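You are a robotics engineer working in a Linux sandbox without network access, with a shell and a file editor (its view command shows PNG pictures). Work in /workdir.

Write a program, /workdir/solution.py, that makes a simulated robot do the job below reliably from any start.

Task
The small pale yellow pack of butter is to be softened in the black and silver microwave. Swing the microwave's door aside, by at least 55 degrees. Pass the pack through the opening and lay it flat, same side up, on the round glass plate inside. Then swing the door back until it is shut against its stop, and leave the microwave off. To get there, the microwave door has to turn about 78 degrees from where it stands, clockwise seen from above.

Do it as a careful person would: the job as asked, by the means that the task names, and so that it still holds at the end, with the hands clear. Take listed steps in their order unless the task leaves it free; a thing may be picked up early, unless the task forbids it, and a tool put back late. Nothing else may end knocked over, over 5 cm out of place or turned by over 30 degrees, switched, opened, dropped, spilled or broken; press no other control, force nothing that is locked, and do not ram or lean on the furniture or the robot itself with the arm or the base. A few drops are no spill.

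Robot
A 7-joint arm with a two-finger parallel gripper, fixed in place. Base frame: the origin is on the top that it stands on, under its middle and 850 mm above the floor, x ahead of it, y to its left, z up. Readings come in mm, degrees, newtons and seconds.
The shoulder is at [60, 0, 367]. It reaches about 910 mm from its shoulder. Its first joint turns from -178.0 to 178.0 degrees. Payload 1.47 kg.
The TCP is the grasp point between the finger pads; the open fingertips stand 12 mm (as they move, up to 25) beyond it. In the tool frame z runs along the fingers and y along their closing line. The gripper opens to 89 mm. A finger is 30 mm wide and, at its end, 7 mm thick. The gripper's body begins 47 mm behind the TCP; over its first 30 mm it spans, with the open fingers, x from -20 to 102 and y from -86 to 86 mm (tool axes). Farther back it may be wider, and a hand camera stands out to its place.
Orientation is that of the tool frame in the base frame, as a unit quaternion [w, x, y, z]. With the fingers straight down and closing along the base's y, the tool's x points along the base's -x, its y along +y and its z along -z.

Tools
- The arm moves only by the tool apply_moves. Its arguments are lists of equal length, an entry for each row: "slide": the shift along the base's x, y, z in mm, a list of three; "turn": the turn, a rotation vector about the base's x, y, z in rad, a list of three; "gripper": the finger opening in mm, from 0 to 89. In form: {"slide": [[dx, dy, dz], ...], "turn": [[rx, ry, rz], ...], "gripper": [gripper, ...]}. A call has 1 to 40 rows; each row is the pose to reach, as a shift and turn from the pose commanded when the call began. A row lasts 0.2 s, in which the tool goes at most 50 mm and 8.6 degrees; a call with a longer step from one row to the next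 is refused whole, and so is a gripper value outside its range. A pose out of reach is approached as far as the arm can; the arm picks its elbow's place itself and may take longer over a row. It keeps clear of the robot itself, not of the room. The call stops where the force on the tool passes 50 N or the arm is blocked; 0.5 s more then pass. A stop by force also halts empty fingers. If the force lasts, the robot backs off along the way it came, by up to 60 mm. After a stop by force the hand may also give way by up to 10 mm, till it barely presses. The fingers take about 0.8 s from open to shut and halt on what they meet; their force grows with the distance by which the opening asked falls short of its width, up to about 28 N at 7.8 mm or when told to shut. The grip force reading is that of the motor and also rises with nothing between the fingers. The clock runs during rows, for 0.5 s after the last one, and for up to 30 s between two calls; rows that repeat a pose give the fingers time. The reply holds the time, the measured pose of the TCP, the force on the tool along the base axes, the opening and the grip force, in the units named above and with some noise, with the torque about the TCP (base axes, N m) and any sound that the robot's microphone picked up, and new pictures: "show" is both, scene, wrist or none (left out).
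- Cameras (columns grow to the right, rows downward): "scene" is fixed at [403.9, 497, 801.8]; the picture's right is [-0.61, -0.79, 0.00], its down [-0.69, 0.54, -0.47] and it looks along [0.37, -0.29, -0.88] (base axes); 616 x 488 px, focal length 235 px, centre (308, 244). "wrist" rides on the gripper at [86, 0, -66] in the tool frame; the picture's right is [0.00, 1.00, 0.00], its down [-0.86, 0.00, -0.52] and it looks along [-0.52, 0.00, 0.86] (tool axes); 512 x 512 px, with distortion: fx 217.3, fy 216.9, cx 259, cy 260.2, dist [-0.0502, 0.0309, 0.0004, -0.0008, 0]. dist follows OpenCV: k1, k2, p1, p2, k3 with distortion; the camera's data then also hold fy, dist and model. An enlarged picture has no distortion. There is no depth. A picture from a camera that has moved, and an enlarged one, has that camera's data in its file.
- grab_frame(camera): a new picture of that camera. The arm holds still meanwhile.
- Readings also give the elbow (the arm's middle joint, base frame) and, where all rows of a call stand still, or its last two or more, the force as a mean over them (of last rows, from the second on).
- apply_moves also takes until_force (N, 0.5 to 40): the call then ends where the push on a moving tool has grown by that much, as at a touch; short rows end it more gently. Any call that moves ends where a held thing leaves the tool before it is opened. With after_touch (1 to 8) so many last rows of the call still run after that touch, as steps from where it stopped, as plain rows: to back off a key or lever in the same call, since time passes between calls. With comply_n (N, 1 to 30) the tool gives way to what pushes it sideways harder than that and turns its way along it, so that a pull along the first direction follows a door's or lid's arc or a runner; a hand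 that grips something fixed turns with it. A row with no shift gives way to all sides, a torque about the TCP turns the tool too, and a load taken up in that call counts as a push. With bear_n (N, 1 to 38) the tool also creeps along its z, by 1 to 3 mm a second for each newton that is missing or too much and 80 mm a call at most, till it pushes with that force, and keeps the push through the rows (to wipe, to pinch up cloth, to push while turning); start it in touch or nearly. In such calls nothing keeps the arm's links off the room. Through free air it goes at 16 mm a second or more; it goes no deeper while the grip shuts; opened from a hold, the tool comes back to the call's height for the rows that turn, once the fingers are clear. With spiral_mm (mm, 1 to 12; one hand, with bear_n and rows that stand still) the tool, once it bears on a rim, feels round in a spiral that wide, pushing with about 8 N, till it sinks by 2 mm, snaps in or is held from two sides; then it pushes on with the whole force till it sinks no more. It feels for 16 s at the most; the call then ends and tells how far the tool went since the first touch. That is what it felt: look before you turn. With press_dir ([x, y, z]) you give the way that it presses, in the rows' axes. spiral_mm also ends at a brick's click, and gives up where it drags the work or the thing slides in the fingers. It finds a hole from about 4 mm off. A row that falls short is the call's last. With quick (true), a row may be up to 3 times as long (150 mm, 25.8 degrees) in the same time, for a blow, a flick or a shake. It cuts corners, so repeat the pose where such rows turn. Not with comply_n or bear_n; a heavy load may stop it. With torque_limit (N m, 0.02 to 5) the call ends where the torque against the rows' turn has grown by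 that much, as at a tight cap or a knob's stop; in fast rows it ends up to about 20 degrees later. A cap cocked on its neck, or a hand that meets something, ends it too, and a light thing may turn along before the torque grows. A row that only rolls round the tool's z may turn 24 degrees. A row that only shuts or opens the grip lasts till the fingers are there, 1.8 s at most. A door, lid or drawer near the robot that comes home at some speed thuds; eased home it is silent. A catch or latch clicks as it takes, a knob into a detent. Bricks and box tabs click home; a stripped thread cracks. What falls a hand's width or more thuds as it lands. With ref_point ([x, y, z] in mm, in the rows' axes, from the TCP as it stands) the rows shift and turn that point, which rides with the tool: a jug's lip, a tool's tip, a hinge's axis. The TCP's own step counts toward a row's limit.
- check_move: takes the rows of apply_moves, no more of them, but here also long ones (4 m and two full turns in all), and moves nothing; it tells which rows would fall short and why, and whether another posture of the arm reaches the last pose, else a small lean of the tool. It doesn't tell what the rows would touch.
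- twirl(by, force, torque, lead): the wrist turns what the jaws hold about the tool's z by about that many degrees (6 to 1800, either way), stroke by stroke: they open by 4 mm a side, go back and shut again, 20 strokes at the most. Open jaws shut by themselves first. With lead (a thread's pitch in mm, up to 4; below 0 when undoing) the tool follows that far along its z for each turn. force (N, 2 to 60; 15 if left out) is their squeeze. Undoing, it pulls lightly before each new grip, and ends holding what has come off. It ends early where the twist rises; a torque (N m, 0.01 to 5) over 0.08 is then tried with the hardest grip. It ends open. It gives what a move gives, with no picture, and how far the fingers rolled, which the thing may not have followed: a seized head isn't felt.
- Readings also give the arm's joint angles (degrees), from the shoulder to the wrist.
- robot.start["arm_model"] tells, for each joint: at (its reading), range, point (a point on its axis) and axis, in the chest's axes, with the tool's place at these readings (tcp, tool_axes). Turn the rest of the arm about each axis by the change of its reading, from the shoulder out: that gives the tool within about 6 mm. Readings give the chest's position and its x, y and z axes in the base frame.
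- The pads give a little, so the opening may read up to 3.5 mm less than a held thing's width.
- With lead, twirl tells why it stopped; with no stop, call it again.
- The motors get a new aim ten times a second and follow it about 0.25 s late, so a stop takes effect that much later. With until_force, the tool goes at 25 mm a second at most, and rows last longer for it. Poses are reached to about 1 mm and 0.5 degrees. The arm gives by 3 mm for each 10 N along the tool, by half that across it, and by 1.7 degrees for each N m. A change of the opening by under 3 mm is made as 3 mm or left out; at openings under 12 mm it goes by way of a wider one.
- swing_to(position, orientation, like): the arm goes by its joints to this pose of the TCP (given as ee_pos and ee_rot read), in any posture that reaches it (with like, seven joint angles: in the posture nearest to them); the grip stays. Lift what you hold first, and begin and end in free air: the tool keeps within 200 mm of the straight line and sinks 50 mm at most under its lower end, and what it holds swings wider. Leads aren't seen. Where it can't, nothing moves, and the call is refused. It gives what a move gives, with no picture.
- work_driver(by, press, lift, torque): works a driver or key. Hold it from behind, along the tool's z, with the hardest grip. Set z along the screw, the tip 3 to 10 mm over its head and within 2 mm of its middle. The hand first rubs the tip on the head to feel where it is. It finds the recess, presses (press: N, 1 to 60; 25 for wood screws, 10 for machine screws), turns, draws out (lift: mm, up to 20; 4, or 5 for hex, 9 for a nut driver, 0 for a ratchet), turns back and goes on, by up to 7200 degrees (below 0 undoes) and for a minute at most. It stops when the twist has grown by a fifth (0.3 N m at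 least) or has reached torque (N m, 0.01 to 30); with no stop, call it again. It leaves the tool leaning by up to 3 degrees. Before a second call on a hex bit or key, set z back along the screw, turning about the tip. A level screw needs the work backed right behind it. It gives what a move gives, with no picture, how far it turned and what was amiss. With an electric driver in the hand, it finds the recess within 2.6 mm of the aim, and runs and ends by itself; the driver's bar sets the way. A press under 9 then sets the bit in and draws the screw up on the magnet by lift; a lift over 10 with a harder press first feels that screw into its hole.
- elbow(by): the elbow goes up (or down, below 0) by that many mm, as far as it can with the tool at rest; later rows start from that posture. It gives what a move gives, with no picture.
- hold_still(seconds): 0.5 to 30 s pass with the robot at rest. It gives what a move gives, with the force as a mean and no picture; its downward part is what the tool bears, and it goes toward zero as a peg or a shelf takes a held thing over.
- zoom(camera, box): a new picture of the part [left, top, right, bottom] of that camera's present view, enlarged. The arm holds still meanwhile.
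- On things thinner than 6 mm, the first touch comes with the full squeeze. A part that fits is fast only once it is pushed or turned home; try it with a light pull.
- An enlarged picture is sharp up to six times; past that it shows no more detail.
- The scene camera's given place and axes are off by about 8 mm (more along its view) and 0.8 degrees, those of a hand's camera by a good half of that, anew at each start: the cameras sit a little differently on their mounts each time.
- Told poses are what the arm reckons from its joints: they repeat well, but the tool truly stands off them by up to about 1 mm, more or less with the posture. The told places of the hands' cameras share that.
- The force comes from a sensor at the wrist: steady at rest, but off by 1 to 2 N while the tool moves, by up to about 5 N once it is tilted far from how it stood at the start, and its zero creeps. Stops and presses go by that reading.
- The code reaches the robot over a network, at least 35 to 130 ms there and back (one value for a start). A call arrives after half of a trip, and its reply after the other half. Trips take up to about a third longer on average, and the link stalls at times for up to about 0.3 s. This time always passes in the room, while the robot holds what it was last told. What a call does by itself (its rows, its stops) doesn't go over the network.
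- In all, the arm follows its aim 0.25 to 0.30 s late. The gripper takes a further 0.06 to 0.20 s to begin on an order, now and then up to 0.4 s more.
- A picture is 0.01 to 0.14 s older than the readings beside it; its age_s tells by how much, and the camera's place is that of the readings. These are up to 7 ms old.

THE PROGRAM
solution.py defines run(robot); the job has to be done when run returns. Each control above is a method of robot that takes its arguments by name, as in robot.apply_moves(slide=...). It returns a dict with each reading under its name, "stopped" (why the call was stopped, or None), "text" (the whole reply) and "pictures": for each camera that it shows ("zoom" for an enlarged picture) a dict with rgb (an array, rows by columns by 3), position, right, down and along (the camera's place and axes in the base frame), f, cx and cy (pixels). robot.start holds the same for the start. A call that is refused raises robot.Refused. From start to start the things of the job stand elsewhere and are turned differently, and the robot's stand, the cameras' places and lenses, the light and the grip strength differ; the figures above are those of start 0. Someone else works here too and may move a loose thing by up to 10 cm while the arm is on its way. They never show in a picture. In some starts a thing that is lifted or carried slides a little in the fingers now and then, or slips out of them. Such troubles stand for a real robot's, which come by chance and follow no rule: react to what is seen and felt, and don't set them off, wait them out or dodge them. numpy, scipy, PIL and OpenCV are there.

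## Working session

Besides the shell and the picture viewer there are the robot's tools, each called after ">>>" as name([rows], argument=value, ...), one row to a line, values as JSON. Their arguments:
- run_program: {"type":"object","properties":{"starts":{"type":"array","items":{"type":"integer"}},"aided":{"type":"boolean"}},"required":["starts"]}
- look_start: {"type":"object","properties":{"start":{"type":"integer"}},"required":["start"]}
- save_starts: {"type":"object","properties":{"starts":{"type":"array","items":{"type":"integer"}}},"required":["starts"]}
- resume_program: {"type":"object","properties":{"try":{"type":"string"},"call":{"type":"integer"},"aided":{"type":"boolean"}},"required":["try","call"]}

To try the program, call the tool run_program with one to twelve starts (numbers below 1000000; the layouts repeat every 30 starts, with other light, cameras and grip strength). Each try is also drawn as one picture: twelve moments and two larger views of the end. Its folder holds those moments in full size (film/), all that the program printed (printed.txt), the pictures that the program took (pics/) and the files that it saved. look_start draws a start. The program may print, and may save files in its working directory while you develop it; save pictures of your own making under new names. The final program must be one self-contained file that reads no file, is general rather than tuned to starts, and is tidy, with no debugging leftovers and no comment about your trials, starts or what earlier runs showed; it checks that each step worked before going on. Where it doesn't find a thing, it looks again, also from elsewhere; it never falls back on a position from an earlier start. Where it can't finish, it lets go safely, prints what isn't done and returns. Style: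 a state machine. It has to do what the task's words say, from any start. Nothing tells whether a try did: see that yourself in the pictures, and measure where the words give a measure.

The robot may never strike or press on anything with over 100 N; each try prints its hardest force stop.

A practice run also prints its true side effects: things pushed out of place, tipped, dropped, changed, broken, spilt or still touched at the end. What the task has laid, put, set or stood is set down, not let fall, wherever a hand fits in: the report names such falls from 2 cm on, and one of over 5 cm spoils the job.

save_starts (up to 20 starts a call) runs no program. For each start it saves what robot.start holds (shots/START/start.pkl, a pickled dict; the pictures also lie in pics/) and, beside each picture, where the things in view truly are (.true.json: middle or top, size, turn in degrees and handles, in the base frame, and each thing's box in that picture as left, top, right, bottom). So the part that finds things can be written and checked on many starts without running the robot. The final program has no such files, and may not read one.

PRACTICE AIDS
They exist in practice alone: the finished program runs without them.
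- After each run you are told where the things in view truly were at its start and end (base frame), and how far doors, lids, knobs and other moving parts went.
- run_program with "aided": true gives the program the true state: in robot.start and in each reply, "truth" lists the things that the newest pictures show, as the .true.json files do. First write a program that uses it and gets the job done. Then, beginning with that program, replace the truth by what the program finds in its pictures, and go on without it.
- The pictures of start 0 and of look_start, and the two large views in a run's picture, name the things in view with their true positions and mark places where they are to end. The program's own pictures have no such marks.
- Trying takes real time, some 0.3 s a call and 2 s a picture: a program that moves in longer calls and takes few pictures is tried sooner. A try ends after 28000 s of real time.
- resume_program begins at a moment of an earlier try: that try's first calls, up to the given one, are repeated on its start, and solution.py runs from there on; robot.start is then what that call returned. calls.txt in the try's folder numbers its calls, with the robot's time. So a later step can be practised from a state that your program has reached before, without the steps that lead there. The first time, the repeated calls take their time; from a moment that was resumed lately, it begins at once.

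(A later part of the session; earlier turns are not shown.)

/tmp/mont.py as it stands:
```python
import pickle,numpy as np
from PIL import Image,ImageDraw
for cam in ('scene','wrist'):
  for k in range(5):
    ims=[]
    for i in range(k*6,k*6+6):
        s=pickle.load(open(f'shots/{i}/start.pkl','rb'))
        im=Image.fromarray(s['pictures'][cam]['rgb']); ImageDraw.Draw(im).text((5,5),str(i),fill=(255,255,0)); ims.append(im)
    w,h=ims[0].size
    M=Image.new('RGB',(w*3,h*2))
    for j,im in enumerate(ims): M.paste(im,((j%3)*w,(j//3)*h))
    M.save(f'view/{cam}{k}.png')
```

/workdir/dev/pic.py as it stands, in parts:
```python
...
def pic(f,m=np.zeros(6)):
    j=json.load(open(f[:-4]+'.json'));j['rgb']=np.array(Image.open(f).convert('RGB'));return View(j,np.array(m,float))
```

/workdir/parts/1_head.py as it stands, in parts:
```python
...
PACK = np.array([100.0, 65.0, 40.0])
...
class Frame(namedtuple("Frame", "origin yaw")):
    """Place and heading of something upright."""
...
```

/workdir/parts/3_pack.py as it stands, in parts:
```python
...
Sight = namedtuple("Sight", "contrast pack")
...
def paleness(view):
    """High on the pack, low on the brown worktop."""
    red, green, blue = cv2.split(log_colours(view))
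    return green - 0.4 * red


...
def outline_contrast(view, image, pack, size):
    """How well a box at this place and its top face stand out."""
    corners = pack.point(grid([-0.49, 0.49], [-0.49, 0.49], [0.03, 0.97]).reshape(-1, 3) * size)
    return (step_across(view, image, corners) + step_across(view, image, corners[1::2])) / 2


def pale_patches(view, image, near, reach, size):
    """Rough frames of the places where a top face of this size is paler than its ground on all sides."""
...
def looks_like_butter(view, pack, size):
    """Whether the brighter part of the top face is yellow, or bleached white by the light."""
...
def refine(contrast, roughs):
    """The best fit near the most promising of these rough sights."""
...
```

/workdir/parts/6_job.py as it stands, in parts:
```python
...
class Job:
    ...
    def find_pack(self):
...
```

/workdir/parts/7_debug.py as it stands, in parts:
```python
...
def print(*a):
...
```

>>> run_program(starts=[97,98,99,100,101,102,103,104,105,106])

```text
start 97: the program ran to its end; ended at 239 s after 126 calls; force stops 0; side effects: none; picture: runs/021_start97/film.png
truly, at the start (base frame, mm): microwave door middle [406.0, -668.0, 151.0], turned to 0.0 degrees (shut 0.0, open 100.0); butter pack middle [11.0, -342.0, 20.0], turned 51.0 degrees; microwave time dial middle [162.0, -643.0, 157.0], turned to -0.0 degrees (shut 0.0, open 330.0)
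truly, at the end (base frame, mm): microwave door middle [406.0, -668.0, 151.0], turned to -0.0 degrees (shut 0.0, open 100.0); microwave time dial middle [162.0, -643.0, 157.0], turned to -0.0 degrees (shut 0.0, open 330.0); microwave stop button middle [184.0, -652.0, 49.0], slid to -0.0 (shut 0.0, open 2.0); microwave start button middle [140.0, -652.0, 49.0], slid to -0.0 (shut 0.0, open 2.0)
truly, parts that move: microwave door turns from 0 (shut) to 100 (open) degrees: 0 at the start, 0 to 78.1 on the way, -0 at the end; microwave time dial turns from 0 (shut) to 330 (open) degrees: -0 at the start, -0 to -0 on the way, -0 at the end; microwave stop button slides from 0 (shut) to 2 (open) mm: -0 at the start, -0 to -0 on the way, -0 at the end; microwave start button slides from 0 (shut) to 2 (open) mm: -0 at the start, -0 to -0 on the way, -0 at the end; microwave turntable turns from 0 (shut) to 90 (open) degrees: 0 at the start, 0 to 0.1 on the way, 0.1 at the end; rice cooker heat dial turns from 210 (shut) to 0 (open) degrees: 210 at the start, 210 to 210 on the way, 210 at the end; sandwich press plate turns from 0 (shut) to 100 (open) degrees: -0 at the start, -0 to -0 on the way, -0 at the end; sandwich press switch turns from -7 (shut) to 7 (open) degrees: -7 at the start, -7 to -7 on the way, -7 at the end
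oven (594 -653 -90) [-1.8  2.5 -4.3 -0.1  0.   0.1]
pack 0.87 (12 -342 231)
room 0.00
drag [  15.9 -149.2    0. ] [-0.7  0.1 -0.7]
pack 0.78 (-46 -417 47)
room 0.00
drag [  76.3 -102.7    0. ] [-0.7 -0.2 -0.7]
pack 0.92 (20 -500 27)
room 15.39
lay_pack: stopped in row 7: the held thing left the tool; the commanded pose is now the measured one
outside 0.54 leaning 0.20 inside 0.35 [41.8 52.2  0. ] False
pack 0.88 (343 -564 114)
lay_pack: stopped in row 8: the held thing left the tool; the commanded pose is now the measured one
outside 0.98 leaning 0.24 inside 0.36 [ 40.1 -86.9   0. ] False
outside 0.22 leaning 0.19 inside 0.87 [-42.7  -9.4   0. ] True
gap 0.00 2.00

start 98: the program ran to its end; ended at 162 s after 83 calls; force stops 0; side effects: none; picture: runs/021_start98/film.png
truly, at the start (base frame, mm): microwave door middle [795.0, -221.0, 151.0], turned to 0.0 degrees (shut 0.0, open 100.0); butter pack middle [344.0, -362.0, 20.0], turned 37.0 degrees; microwave plate top [916.0, -354.0, 52.0], turned -135.0 degrees
truly, at the end (base frame, mm): microwave door middle [795.0, -221.0, 151.0], turned to 0.0 degrees (shut 0.0, open 100.0); butter pack middle [869.0, -325.0, 72.0], turned -27.0 degrees; microwave time dial middle [604.0, -376.0, 157.0], turned to -0.0 degrees (shut 0.0, open 330.0); microwave stop button middle [626.0, -366.0, 49.0], slid to -0.0 (shut 0.0, open 2.0); microwave start button middle [595.0, -398.0, 49.0], slid to -0.0 (shut 0.0, open 2.0)
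truly, parts that move: microwave door turns from 0 (shut) to 100 (open) degrees: 0 at the start, 0 to 77.8 on the way, 0 at the end; microwave time dial turns from 0 (shut) to 330 (open) degrees: -0 at the start, -0 to -0 on the way, -0 at the end; microwave stop button slides from 0 (shut) to 2 (open) mm: -0 at the start, -0 to -0 on the way, -0 at the end; microwave start button slides from 0 (shut) to 2 (open) mm: -0 at the start, -0 to -0 on the way, -0 at the end; microwave turntable turns from 0 (shut) to 90 (open) degrees: 0 at the start, 0 to 0.1 on the way, 0.1 at the end; odds unit top drawer slides from 0 (shut) to 410 (open) mm: 0 at the start, 0 to 0 on the way, 0 at the end; rice cooker heat dial turns from 210 (shut) to 0 (open) degrees: 210 at the start, 210 to 210 on the way, 210 at the end; sandwich press plate turns from 0 (shut) to 100 (open) degrees: -0 at the start, -0 to -0 on the way, -0 at the end
oven (916 -78 -45) [ 5.7 -1.1 -2.5 -0.1  0.2 -0.2]
pack 0.99 (344 -361 37)
room 18.00
pack 0.95 (357 -447 217)
room 10.32
outside 0.28 leaning 0.20 inside 0.88 [-54.4 -16.6   0. ] True
gap 0.00 1.00

start 99: the program ran to its end; ended at 135 s after 71 calls; force stops 0; side effects: none; picture: runs/021_start99/film.png
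truly, at the start (base frame, mm): microwave door middle [718.0, 406.0, 151.0], turned to 0.0 degrees (shut 0.0, open 100.0); butter pack middle [425.0, -9.0, 20.0], turned 80.0 degrees; microwave time dial middle [693.0, 162.0, 157.0], turned to -0.0 degrees (shut 0.0, open 330.0); microwave stop button middle [702.0, 184.0, 49.0], slid to -0.0 (shut 0.0, open 2.0); microwave start button middle [702.0, 140.0, 49.0], slid to -0.0 (shut 0.0, open 2.0)
truly, at the end (base frame, mm): microwave door middle [718.0, 406.0, 151.0], turned to 0.0 degrees (shut 0.0, open 100.0); butter pack middle [843.0, 383.0, 72.0], turned 20.0 degrees; microwave time dial middle [693.0, 162.0, 157.0], turned to -0.0 degrees (shut 0.0, open 330.0); microwave stop button middle [702.0, 184.0, 49.0], slid to -0.0 (shut 0.0, open 2.0); microwave start button middle [702.0, 140.0, 49.0], slid to -0.0 (shut 0.0, open 2.0)
truly, parts that move: microwave door turns from 0 (shut) to 100 (open) degrees: 0 at the start, 0 to 77.6 on the way, 0 at the end; microwave time dial turns from 0 (shut) to 330 (open) degrees: -0 at the start, -0 to -0 on the way, -0 at the end; microwave stop button slides from 0 (shut) to 2 (open) mm: -0 at the start, -0 to -0 on the way, -0 at the end; microwave start button slides from 0 (shut) to 2 (open) mm: -0 at the start, -0 to -0 on the way, -0 at the end; microwave turntable turns from 0 (shut) to 90 (open) degrees: 0 at the start, -0.1 to 0 on the way, -0.1 at the end; odds unit top drawer slides from 0 (shut) to 410 (open) mm: 0 at the start, 0 to 0 on the way, 0 at the end; rice cooker heat dial turns from 210 (shut) to 0 (open) degrees: 210 at the start, 210 to 210 on the way, 210 at the end; sandwich press plate turns from 0 (shut) to 100 (open) degrees: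 -0 at the start, -0 to -0 on the way, -0 at the end
oven (700 594 0) [-0.8  2.3 -2.6 -0.5 -0.2  0.1]
open_door: the arm fell short of its aim
recover: the arm fell short of its aim
pack 0.90 (424 -8 80)
room 18.00
outside 0.25 leaning 0.19 inside 0.75 [-49.6 -13.9   0. ] True
gap -0.50 1.00

start 100: the program ran to its end; ended at 138 s after 69 calls; force stops 0; side effects: none; picture: runs/021_start100/film.png
truly, at the start (base frame, mm): microwave door middle [718.0, 406.0, 151.0], turned to 0.0 degrees (shut 0.0, open 100.0); butter pack middle [571.0, -5.0, 20.0], turned 42.0 degrees; microwave time dial middle [693.0, 162.0, 157.0], turned to -0.0 degrees (shut 0.0, open 330.0); microwave start button middle [702.0, 140.0, 49.0], slid to -0.0 (shut 0.0, open 2.0); microwave stop button middle [702.0, 184.0, 49.0], slid to -0.0 (shut 0.0, open 2.0); sandwich press plate middle [370.0, -233.0, 93.0], turned to -0.0 degrees (shut 0.0, open 100.0); sandwich press switch middle [260.0, -119.0, 28.0], turned to -7.0 degrees (shut -7.0, open 7.0); sandwich press middle [370.0, -256.0, 34.0], turned -180.0 degrees
truly, at the end (base frame, mm): microwave door middle [718.0, 406.0, 151.0], turned to 0.0 degrees (shut 0.0, open 100.0); butter pack middle [844.0, 383.0, 72.0], turned 20.0 degrees; microwave time dial middle [693.0, 162.0, 157.0], turned to -0.0 degrees (shut 0.0, open 330.0); microwave stop button middle [702.0, 184.0, 49.0], slid to -0.0 (shut 0.0, open 2.0); microwave start button middle [702.0, 140.0, 49.0], slid to -0.0 (shut 0.0, open 2.0)
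truly, parts that move: microwave door turns from 0 (shut) to 100 (open) degrees: 0 at the start, 0 to 77.9 on the way, 0 at the end; microwave time dial turns from 0 (shut) to 330 (open) degrees: -0 at the start, -0 to -0 on the way, -0 at the end; microwave start button slides from 0 (shut) to 2 (open) mm: -0 at the start, -0 to -0 on the way, -0 at the end; microwave stop button slides from 0 (shut) to 2 (open) mm: -0 at the start, -0 to -0 on the way, -0 at the end; sandwich press plate turns from 0 (shut) to 100 (open) degrees: -0 at the start, -0 to -0 on the way, -0 at the end; sandwich press switch turns from -7 (shut) to 7 (open) degrees: -7 at the start, -7 to -7 on the way, -7 at the end; microwave turntable turns from 0 (shut) to 90 (open) degrees: 0 at the start, 0 to 0 on the way, -0 at the end; odds unit top drawer slides from 0 (shut) to 410 (open) mm: 0 at the start, 0 to 0 on the way, 0 at the end
oven (702 593 0) [ 1.  -4.5 -7.5  0.4  0.2  0.2]
open_door: the arm fell short of its aim
pack 0.96 (571 -4 43)
room 18.00
outside 0.27 leaning 0.17 inside 0.83 [-48.3 -16.6   0. ] True
gap -0.50 1.50

start 101: the program ran to its end; ended at 135 s after 67 calls; force stops 0; side effects: none; picture: runs/021_start101/film.png
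truly, at the start (base frame, mm): microwave door middle [668.0, 406.0, 151.0], turned to 0.0 degrees (shut 0.0, open 100.0); butter pack middle [395.0, 57.0, 20.0], turned 150.0 degrees; microwave time dial middle [643.0, 162.0, 157.0], turned to -0.0 degrees (shut 0.0, open 330.0); microwave stop button middle [652.0, 184.0, 49.0], slid to -0.0 (shut 0.0, open 2.0); microwave start button middle [652.0, 140.0, 49.0], slid to -0.0 (shut 0.0, open 2.0)
truly, at the end (base frame, mm): microwave door middle [668.0, 406.0, 151.0], turned to 0.0 degrees (shut 0.0, open 100.0); microwave time dial middle [643.0, 162.0, 157.0], turned to -0.0 degrees (shut 0.0, open 330.0); microwave stop button middle [652.0, 184.0, 49.0], slid to -0.0 (shut 0.0, open 2.0); microwave start button middle [652.0, 140.0, 49.0], slid to -0.0 (shut 0.0, open 2.0)
truly, parts that move: microwave door turns from 0 (shut) to 100 (open) degrees: 0 at the start, 0 to 78.2 on the way, 0 at the end; microwave time dial turns from 0 (shut) to 330 (open) degrees: -0 at the start, -0 to -0 on the way, -0 at the end; microwave stop button slides from 0 (shut) to 2 (open) mm: -0 at the start, -0 to -0 on the way, -0 at the end; microwave start button slides from 0 (shut) to 2 (open) mm: -0 at the start, -0 to -0 on the way, -0 at the end; microwave turntable turns from 0 (shut) to 90 (open) degrees: 0 at the start, -0.1 to 0 on the way, -0.1 at the end; odds unit top drawer slides from 0 (shut) to 410 (open) mm: 0 at the start, 0 to 0 on the way, 0 at the end; sandwich press plate turns from 0 (shut) to 100 (open) degrees: -0 at the start, -0 to -0 on the way, -0 at the end; sandwich press switch turns from -7 (shut) to 7 (open) degrees: -7 at the start, -7 to -7 on the way, -7 at the end
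oven (656 593 -0) [ 1.6  0.9 11.1 -0.4  0.2 -0.6]
pack 0.92 (397 57 149)
room 18.00
outside 0.21 leaning 0.29 inside 0.76 [-13.   -1.1   0. ] True
gap -0.50 1.00

start 102: the program ran to its end; ended at 361 s after 218 calls; force stops 0; side effects: none; picture: runs/021_start102/film.png
truly, at the start (base frame, mm): microwave door middle [668.0, 406.0, 151.0], turned to 0.0 degrees (shut 0.0, open 100.0); butter pack middle [378.0, 59.0, 20.0], turned -22.0 degrees; microwave plate top [848.0, 398.0, 52.0], turned -90.0 degrees; microwave time dial middle [643.0, 162.0, 157.0], turned to -0.0 degrees (shut 0.0, open 330.0); microwave stop button middle [652.0, 184.0, 49.0], slid to -0.0 (shut 0.0, open 2.0); microwave start button middle [652.0, 140.0, 49.0], slid to -0.0 (shut 0.0, open 2.0)
truly, at the end (base frame, mm): microwave door middle [474.0, 540.0, 151.0], turned to 77.9 degrees (shut 0.0, open 100.0); butter pack middle [452.0, 33.0, 20.0], turned -23.0 degrees; microwave plate top [848.0, 398.0, 52.0], turned -90.0 degrees; microwave time dial middle [643.0, 162.0, 157.0], turned to -0.0 degrees (shut 0.0, open 330.0); microwave stop button middle [652.0, 184.0, 49.0], slid to -0.0 (shut 0.0, open 2.0); microwave start button middle [652.0, 140.0, 49.0], slid to -0.0 (shut 0.0, open 2.0)
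truly, parts that move: microwave door turns from 0 (shut) to 100 (open) degrees: 0 at the start, 0 to 77.9 on the way, 77.9 at the end; microwave time dial turns from 0 (shut) to 330 (open) degrees: -0 at the start, -0 to -0 on the way, -0 at the end; microwave stop button slides from 0 (shut) to 2 (open) mm: -0 at the start, -0 to -0 on the way, -0 at the end; microwave start button slides from 0 (shut) to 2 (open) mm: -0 at the start, -0 to -0 on the way, -0 at the end; microwave turntable turns from 0 (shut) to 90 (open) degrees: 0 at the start, 0 to 0 on the way, 0 at the end; odds unit top drawer slides from 0 (shut) to 410 (open) mm: 0 at the start, 0 to 0 on the way, 0 at the end; rice cooker heat dial turns from 210 (shut) to 0 (open) degrees: 210 at the start, 210 to 210 on the way, 210 at the end; sandwich press plate turns from 0 (shut) to 100 (open) degrees: -0 at the start, -0 to -0 on the way, -0 at the end
oven (654 593 -0) [-2.9 -2.3 -0.2 -0.2 -0.  -0.2]
pack 0.90 (378 60 338)
room 18.00
pack 0.86 (306 42 160)
room 4.35
drag [149.8  -8.1   0. ] [-0.3 -0.7 -0.7]
pack 0.95 (452 33 157)
room 9.97
pack 0.94 (451 33 157)
room 11.20
pack 0.95 (451 33 157)
room 9.39
pack 0.95 (451 33 157)
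room 11.38
pack 0.95 (451 33 157)
room 9.36
pack 0.94 (451 33 157)
room 9.36
pack 0.95 (451 33 157)
room 11.45
pack 0.94 (451 33 157)
room 9.42
pack 0.95 (451 33 157)
room 9.14
pack 0.94 (451 33 157)
room 9.36
Not done: the pack is not on the plate.
Not done: the door is not shut.

start 103: the program ran to its end; ended at 137 s after 67 calls; force stops 0; side effects: none; picture: runs/021_start103/film.png
truly, at the start (base frame, mm): microwave door middle [668.0, 406.0, 151.0], turned to 0.0 degrees (shut 0.0, open 100.0); butter pack middle [417.0, 81.0, 20.0], turned 75.0 degrees; sandwich press plate middle [320.0, -233.0, 93.0], turned to -0.0 degrees (shut 0.0, open 100.0); microwave time dial middle [643.0, 162.0, 157.0], turned to -0.0 degrees (shut 0.0, open 330.0); sandwich press middle [320.0, -256.0, 34.0], turned -180.0 degrees; sandwich press switch middle [210.0, -119.0, 28.0], turned to -7.0 degrees (shut -7.0, open 7.0); rice cooker heat dial middle [737.0, -137.0, 52.0], turned to 210.0 degrees (shut 210.0, open 0.0); microwave start button middle [652.0, 140.0, 49.0], slid to -0.0 (shut 0.0, open 2.0); sandwich press plug middle [520.0, -480.0, 170.0], turned -180.0 degrees; rice cooker lid middle [829.0, -229.0, 215.0], turned -135.0 degrees; microwave stop button middle [652.0, 184.0, 49.0], slid to -0.0 (shut 0.0, open 2.0); sandwich press cord middle [458.0, -433.0, 32.0]
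truly, at the end (base frame, mm): microwave door middle [668.0, 406.0, 151.0], turned to -0.0 degrees (shut 0.0, open 100.0); butter pack middle [831.0, 403.0, 72.0], turned 21.0 degrees; microwave time dial middle [643.0, 162.0, 157.0], turned to -0.0 degrees (shut 0.0, open 330.0); microwave stop button middle [652.0, 184.0, 49.0], slid to -0.0 (shut 0.0, open 2.0); microwave start button middle [652.0, 140.0, 49.0], slid to -0.0 (shut 0.0, open 2.0)
truly, parts that move: microwave door turns from 0 (shut) to 100 (open) degrees: 0 at the start, 0 to 77.4 on the way, -0 at the end; sandwich press plate turns from 0 (shut) to 100 (open) degrees: -0 at the start, -0 to -0 on the way, -0 at the end; microwave time dial turns from 0 (shut) to 330 (open) degrees: -0 at the start, -0 to -0 on the way, -0 at the end; sandwich press switch turns from -7 (shut) to 7 (open) degrees: -7 at the start, -7 to -7 on the way, -7 at the end; rice cooker heat dial turns from 210 (shut) to 0 (open) degrees: 210 at the start, 210 to 210 on the way, 210 at the end; microwave start button slides from 0 (shut) to 2 (open) mm: -0 at the start, -0 to -0 on the way, -0 at the end; microwave stop button slides from 0 (shut) to 2 (open) mm: -0 at the start, -0 to -0 on the way, -0 at the end; microwave turntable turns from 0 (shut) to 90 (open) degrees: 0 at the start, -0.1 to 0 on the way, -0.1 at the end
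oven (650 593 1) [-1.3  1.6  2.1 -0.   0.1 -0.2]
pack 0.85 (418 81 75)
room 18.00
outside 0.26 leaning 0.21 inside 0.76 [-5.9  7.7  0. ] True
gap 0.00 1.00

start 104: the program ran to its end; ended at 193 s after 99 calls; force stops 0; side effects: none; picture: runs/021_start104/film.png
truly, at the start (base frame, mm): microwave door middle [668.0, 406.0, 151.0], turned to 0.0 degrees (shut 0.0, open 100.0); butter pack middle [407.0, 17.0, 20.0], turned 176.0 degrees; sandwich press plate middle [320.0, -233.0, 93.0], turned to -0.0 degrees (shut 0.0, open 100.0); sandwich press middle [320.0, -256.0, 34.0], turned -180.0 degrees; microwave time dial middle [643.0, 162.0, 157.0], turned to -0.0 degrees (shut 0.0, open 330.0); rice cooker heat dial middle [737.0, -137.0, 52.0], turned to 210.0 degrees (shut 210.0, open 0.0); sandwich press plug middle [520.0, -480.0, 170.0], turned -180.0 degrees; rice cooker lid middle [829.0, -229.0, 215.0], turned -135.0 degrees; microwave start button middle [652.0, 140.0, 49.0], slid to -0.0 (shut 0.0, open 2.0)
truly, at the end (base frame, mm): microwave door middle [668.0, 406.0, 151.0], turned to 0.0 degrees (shut 0.0, open 100.0); butter pack middle [834.0, 401.0, 72.0], turned -158.0 degrees; microwave time dial middle [643.0, 162.0, 157.0], turned to -0.0 degrees (shut 0.0, open 330.0); microwave stop button middle [652.0, 184.0, 49.0], slid to -0.0 (shut 0.0, open 2.0); microwave start button middle [652.0, 140.0, 49.0], slid to -0.0 (shut 0.0, open 2.0)
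truly, parts that move: microwave door turns from 0 (shut) to 100 (open) degrees: 0 at the start, 0 to 78.3 on the way, 0 at the end; sandwich press plate turns from 0 (shut) to 100 (open) degrees: -0 at the start, -0 to -0 on the way, -0 at the end; microwave time dial turns from 0 (shut) to 330 (open) degrees: -0 at the start, -0 to -0 on the way, -0 at the end; rice cooker heat dial turns from 210 (shut) to 0 (open) degrees: 210 at the start, 210 to 210 on the way, 210 at the end; microwave start button slides from 0 (shut) to 2 (open) mm: -0 at the start, -0 to -0 on the way, -0 at the end; microwave stop button slides from 0 (shut) to 2 (open) mm: -0 at the start, -0 to -0 on the way, -0 at the end; microwave turntable turns from 0 (shut) to 90 (open) degrees: 0 at the start, -0.4 to 0 on the way, -0.4 at the end; odds unit top drawer slides from 0 (shut) to 410 (open) mm: 0 at the start, 0 to 0 on the way, 0 at the end
oven (654 594 -0) [-2.2 -3.1 -2.8  0.   0.2 -0.1]
pack 0.88 (406 17 -4)
room 0.00
drag [110.9  14.7   0. ] [ 0.  -0.5 -0.9]
pack 0.93 (513 30 176)
room 18.00
pack 0.94 (513 30 176)
room 18.00
outside 0.22 leaning 0.23 inside 0.77 [-15.8   0.6   0. ] True
gap 0.00 1.50

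start 105: the program ran to its end; ended at 136 s after 68 calls; force stops 0; side effects: none; picture: runs/021_start105/film.png
truly, at the start (base frame, mm): microwave door middle [760.0, -185.0, 151.0], turned to 0.0 degrees (shut 0.0, open 100.0); butter pack middle [340.0, -421.0, 20.0], turned -58.0 degrees; microwave plate top [881.0, -319.0, 52.0], turned -135.0 degrees; microwave time dial middle [569.0, -340.0, 157.0], turned to -0.0 degrees (shut 0.0, open 330.0); microwave start button middle [559.0, -362.0, 49.0], slid to -0.0 (shut 0.0, open 2.0); microwave stop button middle [591.0, -331.0, 49.0], slid to -0.0 (shut 0.0, open 2.0); sandwich press plate middle [62.0, -391.0, 93.0], turned to -0.0 degrees (shut 0.0, open 100.0)
truly, at the end (base frame, mm): microwave door middle [760.0, -185.0, 151.0], turned to 0.0 degrees (shut 0.0, open 100.0); butter pack middle [877.0, -304.0, 72.0], turned -26.0 degrees; microwave time dial middle [569.0, -340.0, 157.0], turned to -0.0 degrees (shut 0.0, open 330.0); microwave stop button middle [591.0, -331.0, 49.0], slid to -0.0 (shut 0.0, open 2.0); microwave start button middle [559.0, -362.0, 49.0], slid to -0.0 (shut 0.0, open 2.0)
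truly, parts that move: microwave door turns from 0 (shut) to 100 (open) degrees: 0 at the start, 0 to 77.7 on the way, 0 at the end; microwave time dial turns from 0 (shut) to 330 (open) degrees: -0 at the start, -0 to -0 on the way, -0 at the end; microwave start button slides from 0 (shut) to 2 (open) mm: -0 at the start, -0 to -0 on the way, -0 at the end; microwave stop button slides from 0 (shut) to 2 (open) mm: -0 at the start, -0 to -0 on the way, -0 at the end; sandwich press plate turns from 0 (shut) to 100 (open) degrees: -0 at the start, -0 to -0 on the way, -0 at the end; microwave turntable turns from 0 (shut) to 90 (open) degrees: 0 at the start, 0 to 0 on the way, 0 at the end; odds unit top drawer slides from 0 (shut) to 410 (open) mm: 0 at the start, 0 to 0 on the way, 0 at the end; rice cooker heat dial turns from 210 (shut) to 0 (open) degrees: 210 at the start, 210 to 210 on the way, 210 at the end
oven (880 -41 -44) [ 3.3  0.3  4.4 -0.2  0.1  0.2]
pack 0.98 (341 -419 123)
room 18.00
outside 0.26 leaning 0.22 inside 0.77 [-13.6   4.4   0. ] True
gap 0.00 1.00

start 106: the program ran to its end; ended at 258 s after 135 calls; force stops 0; side effects: none; picture: runs/021_start106/film.png
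truly, at the start (base frame, mm): microwave door middle [668.0, 406.0, 151.0], turned to 0.0 degrees (shut 0.0, open 100.0); butter pack middle [463.0, 80.0, 20.0], turned -8.0 degrees; microwave time dial middle [643.0, 162.0, 157.0], turned to -0.0 degrees (shut 0.0, open 330.0); sandwich press plate middle [320.0, -233.0, 93.0], turned to -0.0 degrees (shut 0.0, open 100.0); microwave start button middle [652.0, 140.0, 49.0], slid to -0.0 (shut 0.0, open 2.0); sandwich press middle [320.0, -256.0, 34.0], turned -180.0 degrees; microwave stop button middle [652.0, 184.0, 49.0], slid to -0.0 (shut 0.0, open 2.0); sandwich press switch middle [210.0, -119.0, 28.0], turned to -7.0 degrees (shut -7.0, open 7.0); rice cooker heat dial middle [737.0, -137.0, 52.0], turned to 210.0 degrees (shut 210.0, open 0.0); rice cooker lid middle [829.0, -229.0, 215.0], turned -135.0 degrees
truly, at the end (base frame, mm): microwave door middle [668.0, 406.0, 151.0], turned to 0.0 degrees (shut 0.0, open 100.0); butter pack middle [831.0, 403.0, 72.0], turned 22.0 degrees; microwave time dial middle [643.0, 162.0, 157.0], turned to -0.0 degrees (shut 0.0, open 330.0); microwave stop button middle [652.0, 184.0, 49.0], slid to -0.0 (shut 0.0, open 2.0); microwave start button middle [652.0, 140.0, 49.0], slid to -0.0 (shut 0.0, open 2.0)
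truly, parts that move: microwave door turns from 0 (shut) to 100 (open) degrees: 0 at the start, 0 to 77.9 on the way, 0 at the end; microwave time dial turns from 0 (shut) to 330 (open) degrees: -0 at the start, -0 to -0 on the way, -0 at the end; sandwich press plate turns from 0 (shut) to 100 (open) degrees: -0 at the start, -0 to -0 on the way, -0 at the end; microwave start button slides from 0 (shut) to 2 (open) mm: -0 at the start, -0 to -0 on the way, -0 at the end; microwave stop button slides from 0 (shut) to 2 (open) mm: -0 at the start, -0 to -0 on the way, -0 at the end; sandwich press switch turns from -7 (shut) to 7 (open) degrees: -7 at the start, -7 to -7 on the way, -7 at the end; rice cooker heat dial turns from 210 (shut) to 0 (open) degrees: 210 at the start, 210 to 210 on the way, 210 at the end; microwave turntable turns from 0 (shut) to 90 (open) degrees: 0 at the start, 0 to 0 on the way, -0 at the end
oven (652 594 0) [ 2.3 -1.9 -3.4  0.3  0.3  0.1]
pack 0.77 (463 81 173)
room 18.00
pack 0.81 (527 27 173)
room 18.00
stage_pack: stopped in row 24: the held thing left the tool; the commanded pose is now the measured one
pack 0.82 (551 97 270)
room 16.73
pack 0.89 (551 97 270)
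room 18.00
pack 0.90 (551 97 271)
room 13.35
outside 0.38 leaning 0.21 inside 0.76 [-15.2   0.8   0. ] True
gap 0.00 1.00
```

```bash
cd /workdir && grep -n -v "^    " runs/021_start102/log.txt | head -70; echo; grep -n -B6 -A8 "fell short" runs/021_start99/log.txt; grep -n -B4 -A4 "fell short" runs/021_start100/log.txt; for s in 97 98 104 106; do echo $s; grep -E "^(sight|pack|==)" runs/021_start$s/log.txt | tr '\n' ';'; echo; done; ls runs/021_start102/pics | head -60
```

```text
2:== find_oven
5:== measure_oven
9:oven (654 593 -0) [-2.9 -2.3 -0.2 -0.2 -0.  -0.2]
10:== open_door
15:door 8.2 pull -0.8 [ -38.2 -347.1  228. ]
17:door 30.1 pull -0.0 [ -38.2 -347.   228. ]
19:door 53.9 pull -1.4 [ -38.2 -346.8  228. ]
21:door 78.1 pull -2.5 [ -38.2 -347.3  228. ]
26:== find_pack
32:pack 0.90 (378 60 338)
33:room 18.00
34:== pick_pack
38:sight 0.74 (305 43 160)
42:== find_pack
48:pack 0.86 (306 42 160)
49:room 4.35
50:== drag_pack
51:drag [149.8  -8.1   0. ] [-0.3 -0.7 -0.7]
59:== find_pack
65:pack 0.95 (452 33 157)
66:room 9.97
67:== pick_pack
71:sight 0.51 (443 54 250)
75:== find_pack
81:pack 0.94 (451 33 157)
82:room 11.20
83:== pick_pack
87:sight 0.52 (443 54 250)
91:== find_pack
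97:pack 0.95 (451 33 157)
98:room 9.39
99:== pick_pack
103:sight 0.53 (443 54 250)
107:== find_pack
113:pack 0.95 (451 33 157)
114:room 11.38
115:== pick_pack
119:sight 0.52 (443 54 250)
123:== find_pack
129:pack 0.95 (451 33 157)
130:room 9.36
131:== pick_pack
135:sight 0.52 (443 54 250)
139:== find_pack
145:pack 0.94 (451 33 157)
146:room 9.36
147:== pick_pack
151:sight 0.52 (444 54 250)
155:== find_pack
161:pack 0.95 (451 33 157)
162:room 11.45
163:== pick_pack
167:sight 0.52 (443 54 250)
171:== find_pack
177:pack 0.94 (451 33 157)
178:room 9.42
179:== pick_pack
183:sight 0.52 (444 54 249)
187:== find_pack
193:pack 0.95 (451 33 157)
194:room 9.14
195:== pick_pack
199:sight 0.51 (443 54 251)
203:== find_pack
209:pack 0.94 (451 33 157)
210:room 9.36
211:== pick_pack
215:sight 0.53 (444 54 250)
222:Not done: the pack is not on the plate.
223:Not done: the door is not shut.

18-    27.1 [401.1 418.8 227.7] F [ 7.6  2.9 -6.9] g 12.00 28.00 [ 51  25   8 101 -24  64 125]  
19-door 53.6 pull 7.8 [ -38.6 -344.   228. ]
20-    30.4 [355.9 557.8 227.8] F [ 4.8  0.4 -4.9] g 12.00 28.00 [ 64  58   6  45 -16  95 147]  
21-door 77.9 pull 4.8 [ -38.6 -343.8  228. ]
22-    32.3 [356.  557.7 227.7] F [0.8 0.4 0.2] g 44.80 0.10 [ 64  58   6  45 -16  94 147]  
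23-    33.6 [352.6 558.5 295.6] F [1.  0.3 0.5] g 44.80 0.00 [ 66  63   4  23 -15 109 142]  
24:open_door: the arm fell short of its aim
25-== recover
26-    34.4 [352.6 558.4 295.4] F [0.7 0.4 0.5] g 44.80 0.10 [ 66  63   4  23 -15 109 142]  
27-    35.5 [351.1 556.5 302.5] F [0.7 0.3 0.3] g 44.80 0.00 [ 68  61  -5  26  -8 108 141]  
28:recover: the arm fell short of its aim
29-== recover
30-    36.4 [351.3 556.6 302.6] F [0.8 0.4 0.1] g 44.80 0.00 [ 68  61  -4  26  -8 108 141]  
31-    37.4 [351.  554.5 310. ] F [0.7 0.7 0.3] g 44.80 0.10 [ 68  63  -4  22  -8 111 140]  
32-    41.3 [478.2 299.7 380.1] F [ 0.7 -0.3 -0.1] g 44.80 0.10 [ 35  -1   1 112   0  59   0]  
33-    42.2 [477.9 299.5 380.2] F [ 0.2 -0.1 -0.1] g 44.80 0.10 [ 35  -1   1 112   0  59   0]  
34-== find_pack
35-    44.5 [478.  299.5 380.2] F [ 0.4  0.1 -0.2] g 88.80 0.10 [ 35  -1   1 112   0  59   0]  
36-    46.0 [469.7  22.8 286.2] F [-0.4  0.2  0. ] g 88.80 0.10 [  4  -7  -1 132   0  57   0]  
20-    30.8 [357.  556.6 227.8] F [ 3.6 -0.4 -0.1] g 12.00 28.70 [ 64  57   6  46 -16  94 147]  
21-door 77.9 pull 3.4 [ -38.6 -344.2  228. ]
22-    32.0 [354.8 559.  230.1] F [ 0.1 -0.4  0.3] g 44.80 0.20 [ 64  57   6  46 -16  94 147]  
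23-    33.3 [354.8 555.7 298.4] F [ 0.3 -0.1 -0.4] g 44.80 0.00 [ 66  64   4  21 -16 111 143]  
24:open_door: the arm fell short of its aim
25-== recover
26-    34.2 [355.  555.4 298.8] F [ 0.3 -0.1 -0.2] g 44.80 0.00 [ 66  64   4  21 -16 111 143]  
27-    35.3 [353.8 553.3 306.8] F [ 0.2 -0.1 -0.2] g 44.80 0.00 [ 66  64   4  21 -15 112 142]  
28-    39.4 [480.8 298.1 379. ] F [ 0.4 -0.1  0. ] g 44.80 0.10 [ 22   0  13 112   0  59   0]  
97
== find_oven;== measure_oven;== open_door;== find_pack;pack 0.87 (12 -342 231);== drag_pack;== find_pack;pack 0.78 (-46 -417 47);== drag_pack;== find_pack;pack 0.92 (20 -500 27);== pick_pack;sight 0.86 (21 -500 26);== stage_pack;== regrip_pack;sight 0.90 (349 -572 116);== lay_pack;== recover;== check_pack;== find_pack;pack 0.88 (343 -564 114);== regrip_pack;sight 0.90 (344 -564 113);== lay_pack;== recover;== check_pack;== regrip_pack;sight 0.91 (358 -577 111);== lay_pack;== check_pack;== close_door;== check_door;
98
== find_oven;== measure_oven;== open_door;== find_pack;pack 0.99 (344 -361 37);== pick_pack;sight 0.42 (373 -434 39);== find_pack;pack 0.95 (357 -447 217);== pick_pack;sight 0.87 (354 -449 39);== stage_pack;== regrip_pack;sight 0.93 (687 -195 162);== lay_pack;== check_pack;== close_door;== check_door;
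104
== find_oven;== measure_oven;== open_door;== find_pack;pack 0.88 (406 17 -4);== drag_pack;== find_pack;pack 0.93 (513 30 176);== pick_pack;sight 0.57 (501 32 177);== find_pack;pack 0.94 (513 30 176);== pick_pack;sight 0.83 (513 31 177);== stage_pack;== regrip_pack;sight 0.89 (573 353 35);== lay_pack;== check_pack;== close_door;== check_door;
106
== find_oven;== measure_oven;== open_door;== find_pack;pack 0.77 (463 81 173);== pick_pack;sight 0.35 (275 81 180);== find_pack;pack 0.81 (527 27 173);== pick_pack;sight 0.79 (527 26 174);== stage_pack;== recover;== find_pack;pack 0.82 (551 97 270);== pick_pack;sight 0.44 (534 80 185);== find_pack;pack 0.89 (551 97 270);== pick_pack;sight 0.44 (534 81 182);== find_pack;pack 0.90 (551 97 271);== pick_pack;sight 0.67 (552 97 91);== stage_pack;== regrip_pack;sight 0.88 (579 354 34);== lay_pack;== check_pack;== close_door;== check_door;
000_scene.json
000_scene.png
000_wrist.json
000_wrist.png
002_scene.json
002_scene.png
004_wrist.json
004_wrist.png
006_wrist.json
006_wrist.png
008_wrist.json
008_wrist.png
011_wrist.json
011_wrist.png
013_wrist.json
013_wrist.png
028_scene.json
028_scene.png
031_wrist.json
031_wrist.png
034_wrist.json
034_wrist.png
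036_wrist.json
036_wrist.png
038_wrist.json
038_wrist.png
044_wrist.json
044_wrist.png
051_wrist.json
051_wrist.png
053_wrist.json
053_wrist.png
056_wrist.json
056_wrist.png
058_wrist.json
058_wrist.png
073_wrist.json
073_wrist.png
075_wrist.json
075_wrist.png
077_wrist.json
077_wrist.png
079_wrist.json
079_wrist.png
084_wrist.json
084_wrist.png
092_wrist.json
092_wrist.png
094_wrist.json
094_wrist.png
096_wrist.json
096_wrist.png
098_wrist.json
098_wrist.png
103_wrist.json
103_wrist.png
110_wrist.json
110_wrist.png
112_wrist.json
112_wrist.png
```

```bash
cd /workdir && cat dev/pic.py dev/mont.py | head -60; ls runs/021_start106/pics | grep png | tr '\n' ' '; ls runs/021_start104/pics | grep png | tr '\n' ' '; grep -n grab runs/021_start106/calls.txt | tr '\n' ' ' | cut -c1-1500
```

```text
import glob,pickle,time,json,sys;sys.path.insert(0,'/workdir/dev');from mont import mont
from PIL import Image
exec(''.join(open(f).read() for f in sorted(glob.glob('/workdir/parts/[1234]_*.py'))))
np.set_printoptions(precision=1,suppress=True,linewidth=170)
def pic(f,m=np.zeros(6)):
    j=json.load(open(f[:-4]+'.json'));j['rgb']=np.array(Image.open(f).convert('RGB'));return View(j,np.array(m,float))
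import sys
from PIL import Image,ImageDraw
def mont(files,out,cols=3,size=None):
    ims=[]
    for f in files:
        im=Image.open(f).convert('RGB') if isinstance(f,str) else Image.fromarray(f)
        if size: im=im.resize((size,int(im.height*size/im.width)),Image.LANCZOS)
        if isinstance(f,str): ImageDraw.Draw(im).text((4,4),'/'.join(f.split('/')[-3:]),fill=(255,255,0))
        ims.append(im)
    w=max(i.width for i in ims);h=max(i.height for i in ims);cols=min(cols,len(ims))
    M=Image.new('RGB',(w*cols,h*((len(ims)+cols-1)//cols)))
    for j,im in enumerate(ims): M.paste(im,((j%cols)*w,(j//cols)*h))
    M.save(out)
if __name__=='__main__':
    mont(sys.argv[3:],'/workdir/view/m.png',int(sys.argv[1]),int(sys.argv[2]) or None)
000_scene.png 000_wrist.png 002_scene.png 005_wrist.png 007_wrist.png 009_wrist.png 012_wrist.png 014_wrist.png 029_scene.png 032_wrist.png 034_wrist.png 037_wrist.png 039_wrist.png 045_wrist.png 052_wrist.png 055_wrist.png 057_wrist.png 059_wrist.png 065_wrist.png 077_wrist.png 080_wrist.png 082_wrist.png 084_wrist.png 089_wrist.png 096_wrist.png 099_wrist.png 101_wrist.png 103_wrist.png 108_wrist.png 115_wrist.png 117_wrist.png 119_wrist.png 122_wrist.png 127_wrist.png 135_wrist.png 146_wrist.png 161_wrist.png 000_scene.png 000_wrist.png 002_scene.png 005_wrist.png 007_wrist.png 009_wrist.png 012_wrist.png 014_wrist.png 029_scene.png 032_wrist.png 035_wrist.png 037_wrist.png 039_wrist.png 053_wrist.png 055_wrist.png 058_wrist.png 060_wrist.png 066_wrist.png 073_wrist.png 075_wrist.png 078_wrist.png 080_wrist.png 085_wrist.png 094_wrist.png 105_wrist.png 121_wrist.png 2:2 1.5 s grab_frame 4:4 7.9 s grab_frame 6:6 9.6 s grab_frame 8:8 12.0 s grab_frame 10:10 17.1 s grab_frame 12:12 18.9 s grab_frame 23:23 44.1 s grab_frame 26:26 47.5 s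 grab_frame 28:28 49.2 s grab_frame 30:30 50.5 s grab_frame 32:32 52.1 s grab_frame 36:36 64.7 s grab_frame 42:42 74.1 s grab_frame 44:44 75.6 s grab_frame 46:46 76.9 s grab_frame 48:48 79.3 s grab_frame 52:52 90.3 s grab_frame 62:62 111.0 s grab_frame 64:64 112.7 s grab_frame 66:66 115.1 s grab_frame 68:68 116.8 s grab_frame 72:72 131.0 s grab_frame 78:78 139.8 s grab_frame 80:80 141.5 s grab_frame 82:82 143.6 s grab_frame 84:84 145.2 s grab_frame 88:88 158.1 s grab_frame 94:94 166.2 s grab_frame 96:96 167.8 s grab_frame 98:98 169.1 s grab_frame 100:100 171.5 s grab_frame 104:104 185.1 s grab_frame 111:111 201.2 s grab_frame 120:120 220.6 s grab_frame 133:133 253.2 s grab_frame 
```

```bash
cd /workdir && python3 dev/mont.py 3 0 runs/021_start102/pics/{084,079}_wrist.png runs/021_start106/pics/{089,108,127}_wrist.png runs/021_start104/pics/066_wrist.png
```

```text
(no output)
```

View /workdir/view/m.png

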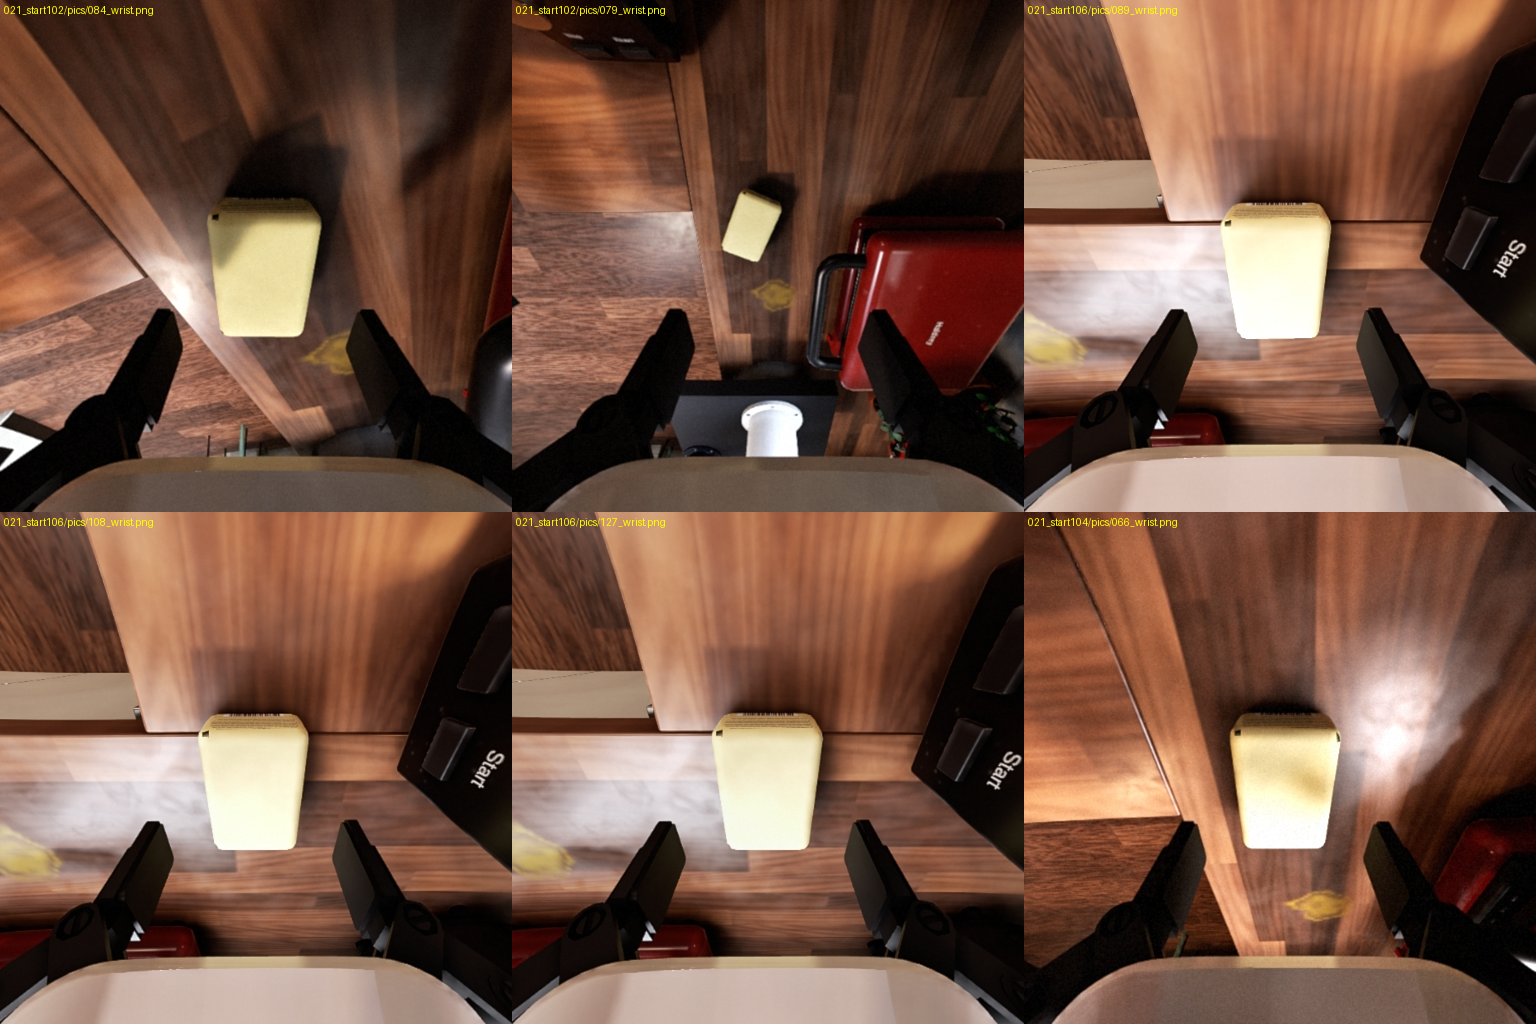

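```bash
cd /workdir && cat > dev/t_sight.py <<'EOF'
exec(open('/workdir/dev/pic.py').read())
cases=[('runs/021_start102/pics/084_wrist.png',[-2.9,-2.3,-.2,-.2,0,-.2],(451,33,157)),
('runs/021_start106/pics/089_wrist.png',[2.3,-1.9,-3.4,.3,.3,.1],(551,97,270)),
('runs/021_start106/pics/108_wrist.png',[2.3,-1.9,-3.4,.3,.3,.1],(551,97,270)),
('runs/021_start104/pics/066_wrist.png',[-2.2,-3.1,-2.8,0,.2,-.1],(513,30,176))]
for f,m,(x,y,a) in cases:
    v=pic(f,m);im=paleness(v);P=Frame(np.array([x,y,0.]),a)
    print(f,'at truth',outline_contrast(v,im,P,PACK))
    for p in pale_patches(v,im,P.origin,130,PACK):
        print('   ',p.origin,p.yaw,looks_like_butter(v,p,PACK),round(outline_contrast(v,im,p,PACK),2))
    print('  ->',find_pack([v],P.origin,130), refine(lambda p:outline_contrast(v,im,p,PACK),[Sight(0,P)]))
EOF
python3 dev/t_sight.py; cat dev/t_pack.py
```

```text
runs/021_start102/pics/084_wrist.png at truth 0.6874361038208008
    [449.  51.   0.] 135 True 0.13
    [485. 163.   0.] 75 False 0.06
    [345. -69.   0.] 165 False 0.06
    [361. 107.   0.] 105 False 0.04
    [493.  99.   0.] 105 True 0.1
    [297.  67.   0.] 165 False 0.07
    [425. -65.   0.] 15 False 0.1
    [485. -57.   0.] 15 False 0.19
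  -> Sight(contrast=np.float64(0.5113005340099335), pack=Frame(origin=array([443.3,  53.8,   0. ]), yaw=np.float64(250.50251784797223))) Sight(contrast=np.float64(0.7738887667655945), pack=Frame(origin=array([449.7,  32. ,   0. ]), yaw=np.float64(156.75502491738013)))
runs/021_start106/pics/089_wrist.png at truth 0.6304252743721008
    [433.  91.   0.] 75 True 0.04
    [701.  35.   0.] 120 False 0.21
    [541.  91.   0.] 60 True 0.13
    [393.  51.   0.] 90 False 0.02
    [549. 207.   0.] 0 False 0.04
    [513. 219.   0.] 120 False 0.07
    [581. -57.   0.] 0 False 0.07
    [485. 191.   0.] 0 False 0.01
  -> Sight(contrast=np.float64(0.4404422789812088), pack=Frame(origin=array([534. ,  80.1,   0. ]), yaw=np.float64(184.92145366496985))) Sight(contrast=np.float64(0.6460303366184235), pack=Frame(origin=array([551.7,  97.2,   0. ]), yaw=np.float64(270.95207846482697)))
runs/021_start106/pics/108_wrist.png at truth 0.6466565728187561
    [433.  91.   0.] 75 False 0.05
    [701.  35.   0.] 120 False 0.21
    [541.  91.   0.] 60 True 0.12
    [393.  51.   0.] 90 False 0.02
    [545. 207.   0.] 0 False 0.14
    [513. 219.   0.] 120 False 0.07
    [485. 123.   0.] 30 True 0.09
    [581. -57.   0.] 0 False 0.08
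  -> Sight(contrast=np.float64(0.4396146386861801), pack=Frame(origin=array([534. ,  81.2,   0. ]), yaw=np.float64(182.41061855707147))) Sight(contrast=np.float64(0.668819785118103), pack=Frame(origin=array([551.7,  97.5,   0. ]), yaw=np.float64(270.9918287963588)))
runs/021_start104/pics/066_wrist.png at truth 0.7626944780349731
    [507.  28.   0.] 165 True 0.27
    [543. 128.   0.] 75 True 0.17
    [571. -24.   0.] 15 False 0.19
    [559. 104.   0.] 165 False 0.14
    [379.  48.   0.] 120 True 0.05
    [387.   0.   0.] 105 False 0.2
  -> Sight(contrast=np.float64(0.5655761063098907), pack=Frame(origin=array([500.8,  31.6,   0. ]), yaw=np.float64(176.7199271163953))) Sight(contrast=np.float64(0.8060981631278992), pack=Frame(origin=array([512.5,  30.8,   0. ]), yaw=np.float64(177.0350825099293)))
import glob,pickle,time,json
exec(''.join(open(f).read() for f in sorted(glob.glob('/workdir/parts/[123]_*.py'))))
np.set_printoptions(precision=1,suppress=True,linewidth=170)
def rep(v,near,reach,b):
    t=time.time();s,F=find_pack(v,near,reach);t=time.time()-t
    c=np.array(b['centre'])
    other=max([x[0] for x in find_pack.all if x[1] is None or np.linalg.norm(x[1].origin[:2]-c[:2])>50])
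    if F is None: return 'NONE'
    e=F.origin[:2]-c[:2]
    return '%.2f/%.2f (%.0f %.0f %.0f)'%(s,other,*e,wrap(F.yaw-b['yaw'],180))
o=[]
for s in range(30):
    S=pickle.load(open(f'/workdir/shots/{s}/start.pkl','rb'))
    T=[t for f in glob.glob(f'/workdir/shots/{s}/pics/*.true.json') for t in (lambda j:j if isinstance(j,list) else j.get('things',[]))(json.load(open(f)))]
    b=[t for t in T if t['name']=='butter pack'][0]
    o.append(f"{s}: "+rep([View(S['pictures']['scene'])],level(SHOULDER,0),750,b))
for k in range(0,30,5): print(' | '.join(o[k:k+5]))
for f in sorted(glob.glob('/workdir/runs/010_*/data.pkl'))+sorted(glob.glob('/workdir/runs/007_*/data.pkl')):
    d=pickle.load(open(f,'rb'));T=Frame(d['H'],d['yaw']);V=d['views']
    m=fit_oven([V[n] for n in('search','in','out','near') if n in V],T);m=m[1] if m else np.zeros(6)
    b=d['b'] if 'b' in d else [t for t in V['b0']['truth'] if t['name']=='butter pack'][0]
    W=[View(V['b%d'%k],m) for k in range(4)];c=level(W[0].position,0);t=time.time();a=rep(W,c,380,b);print(f[-11:-9],a,'%.1fs'%(time.time()-t),'||',' | '.join(rep([w],c,380,b) for w in W))
```

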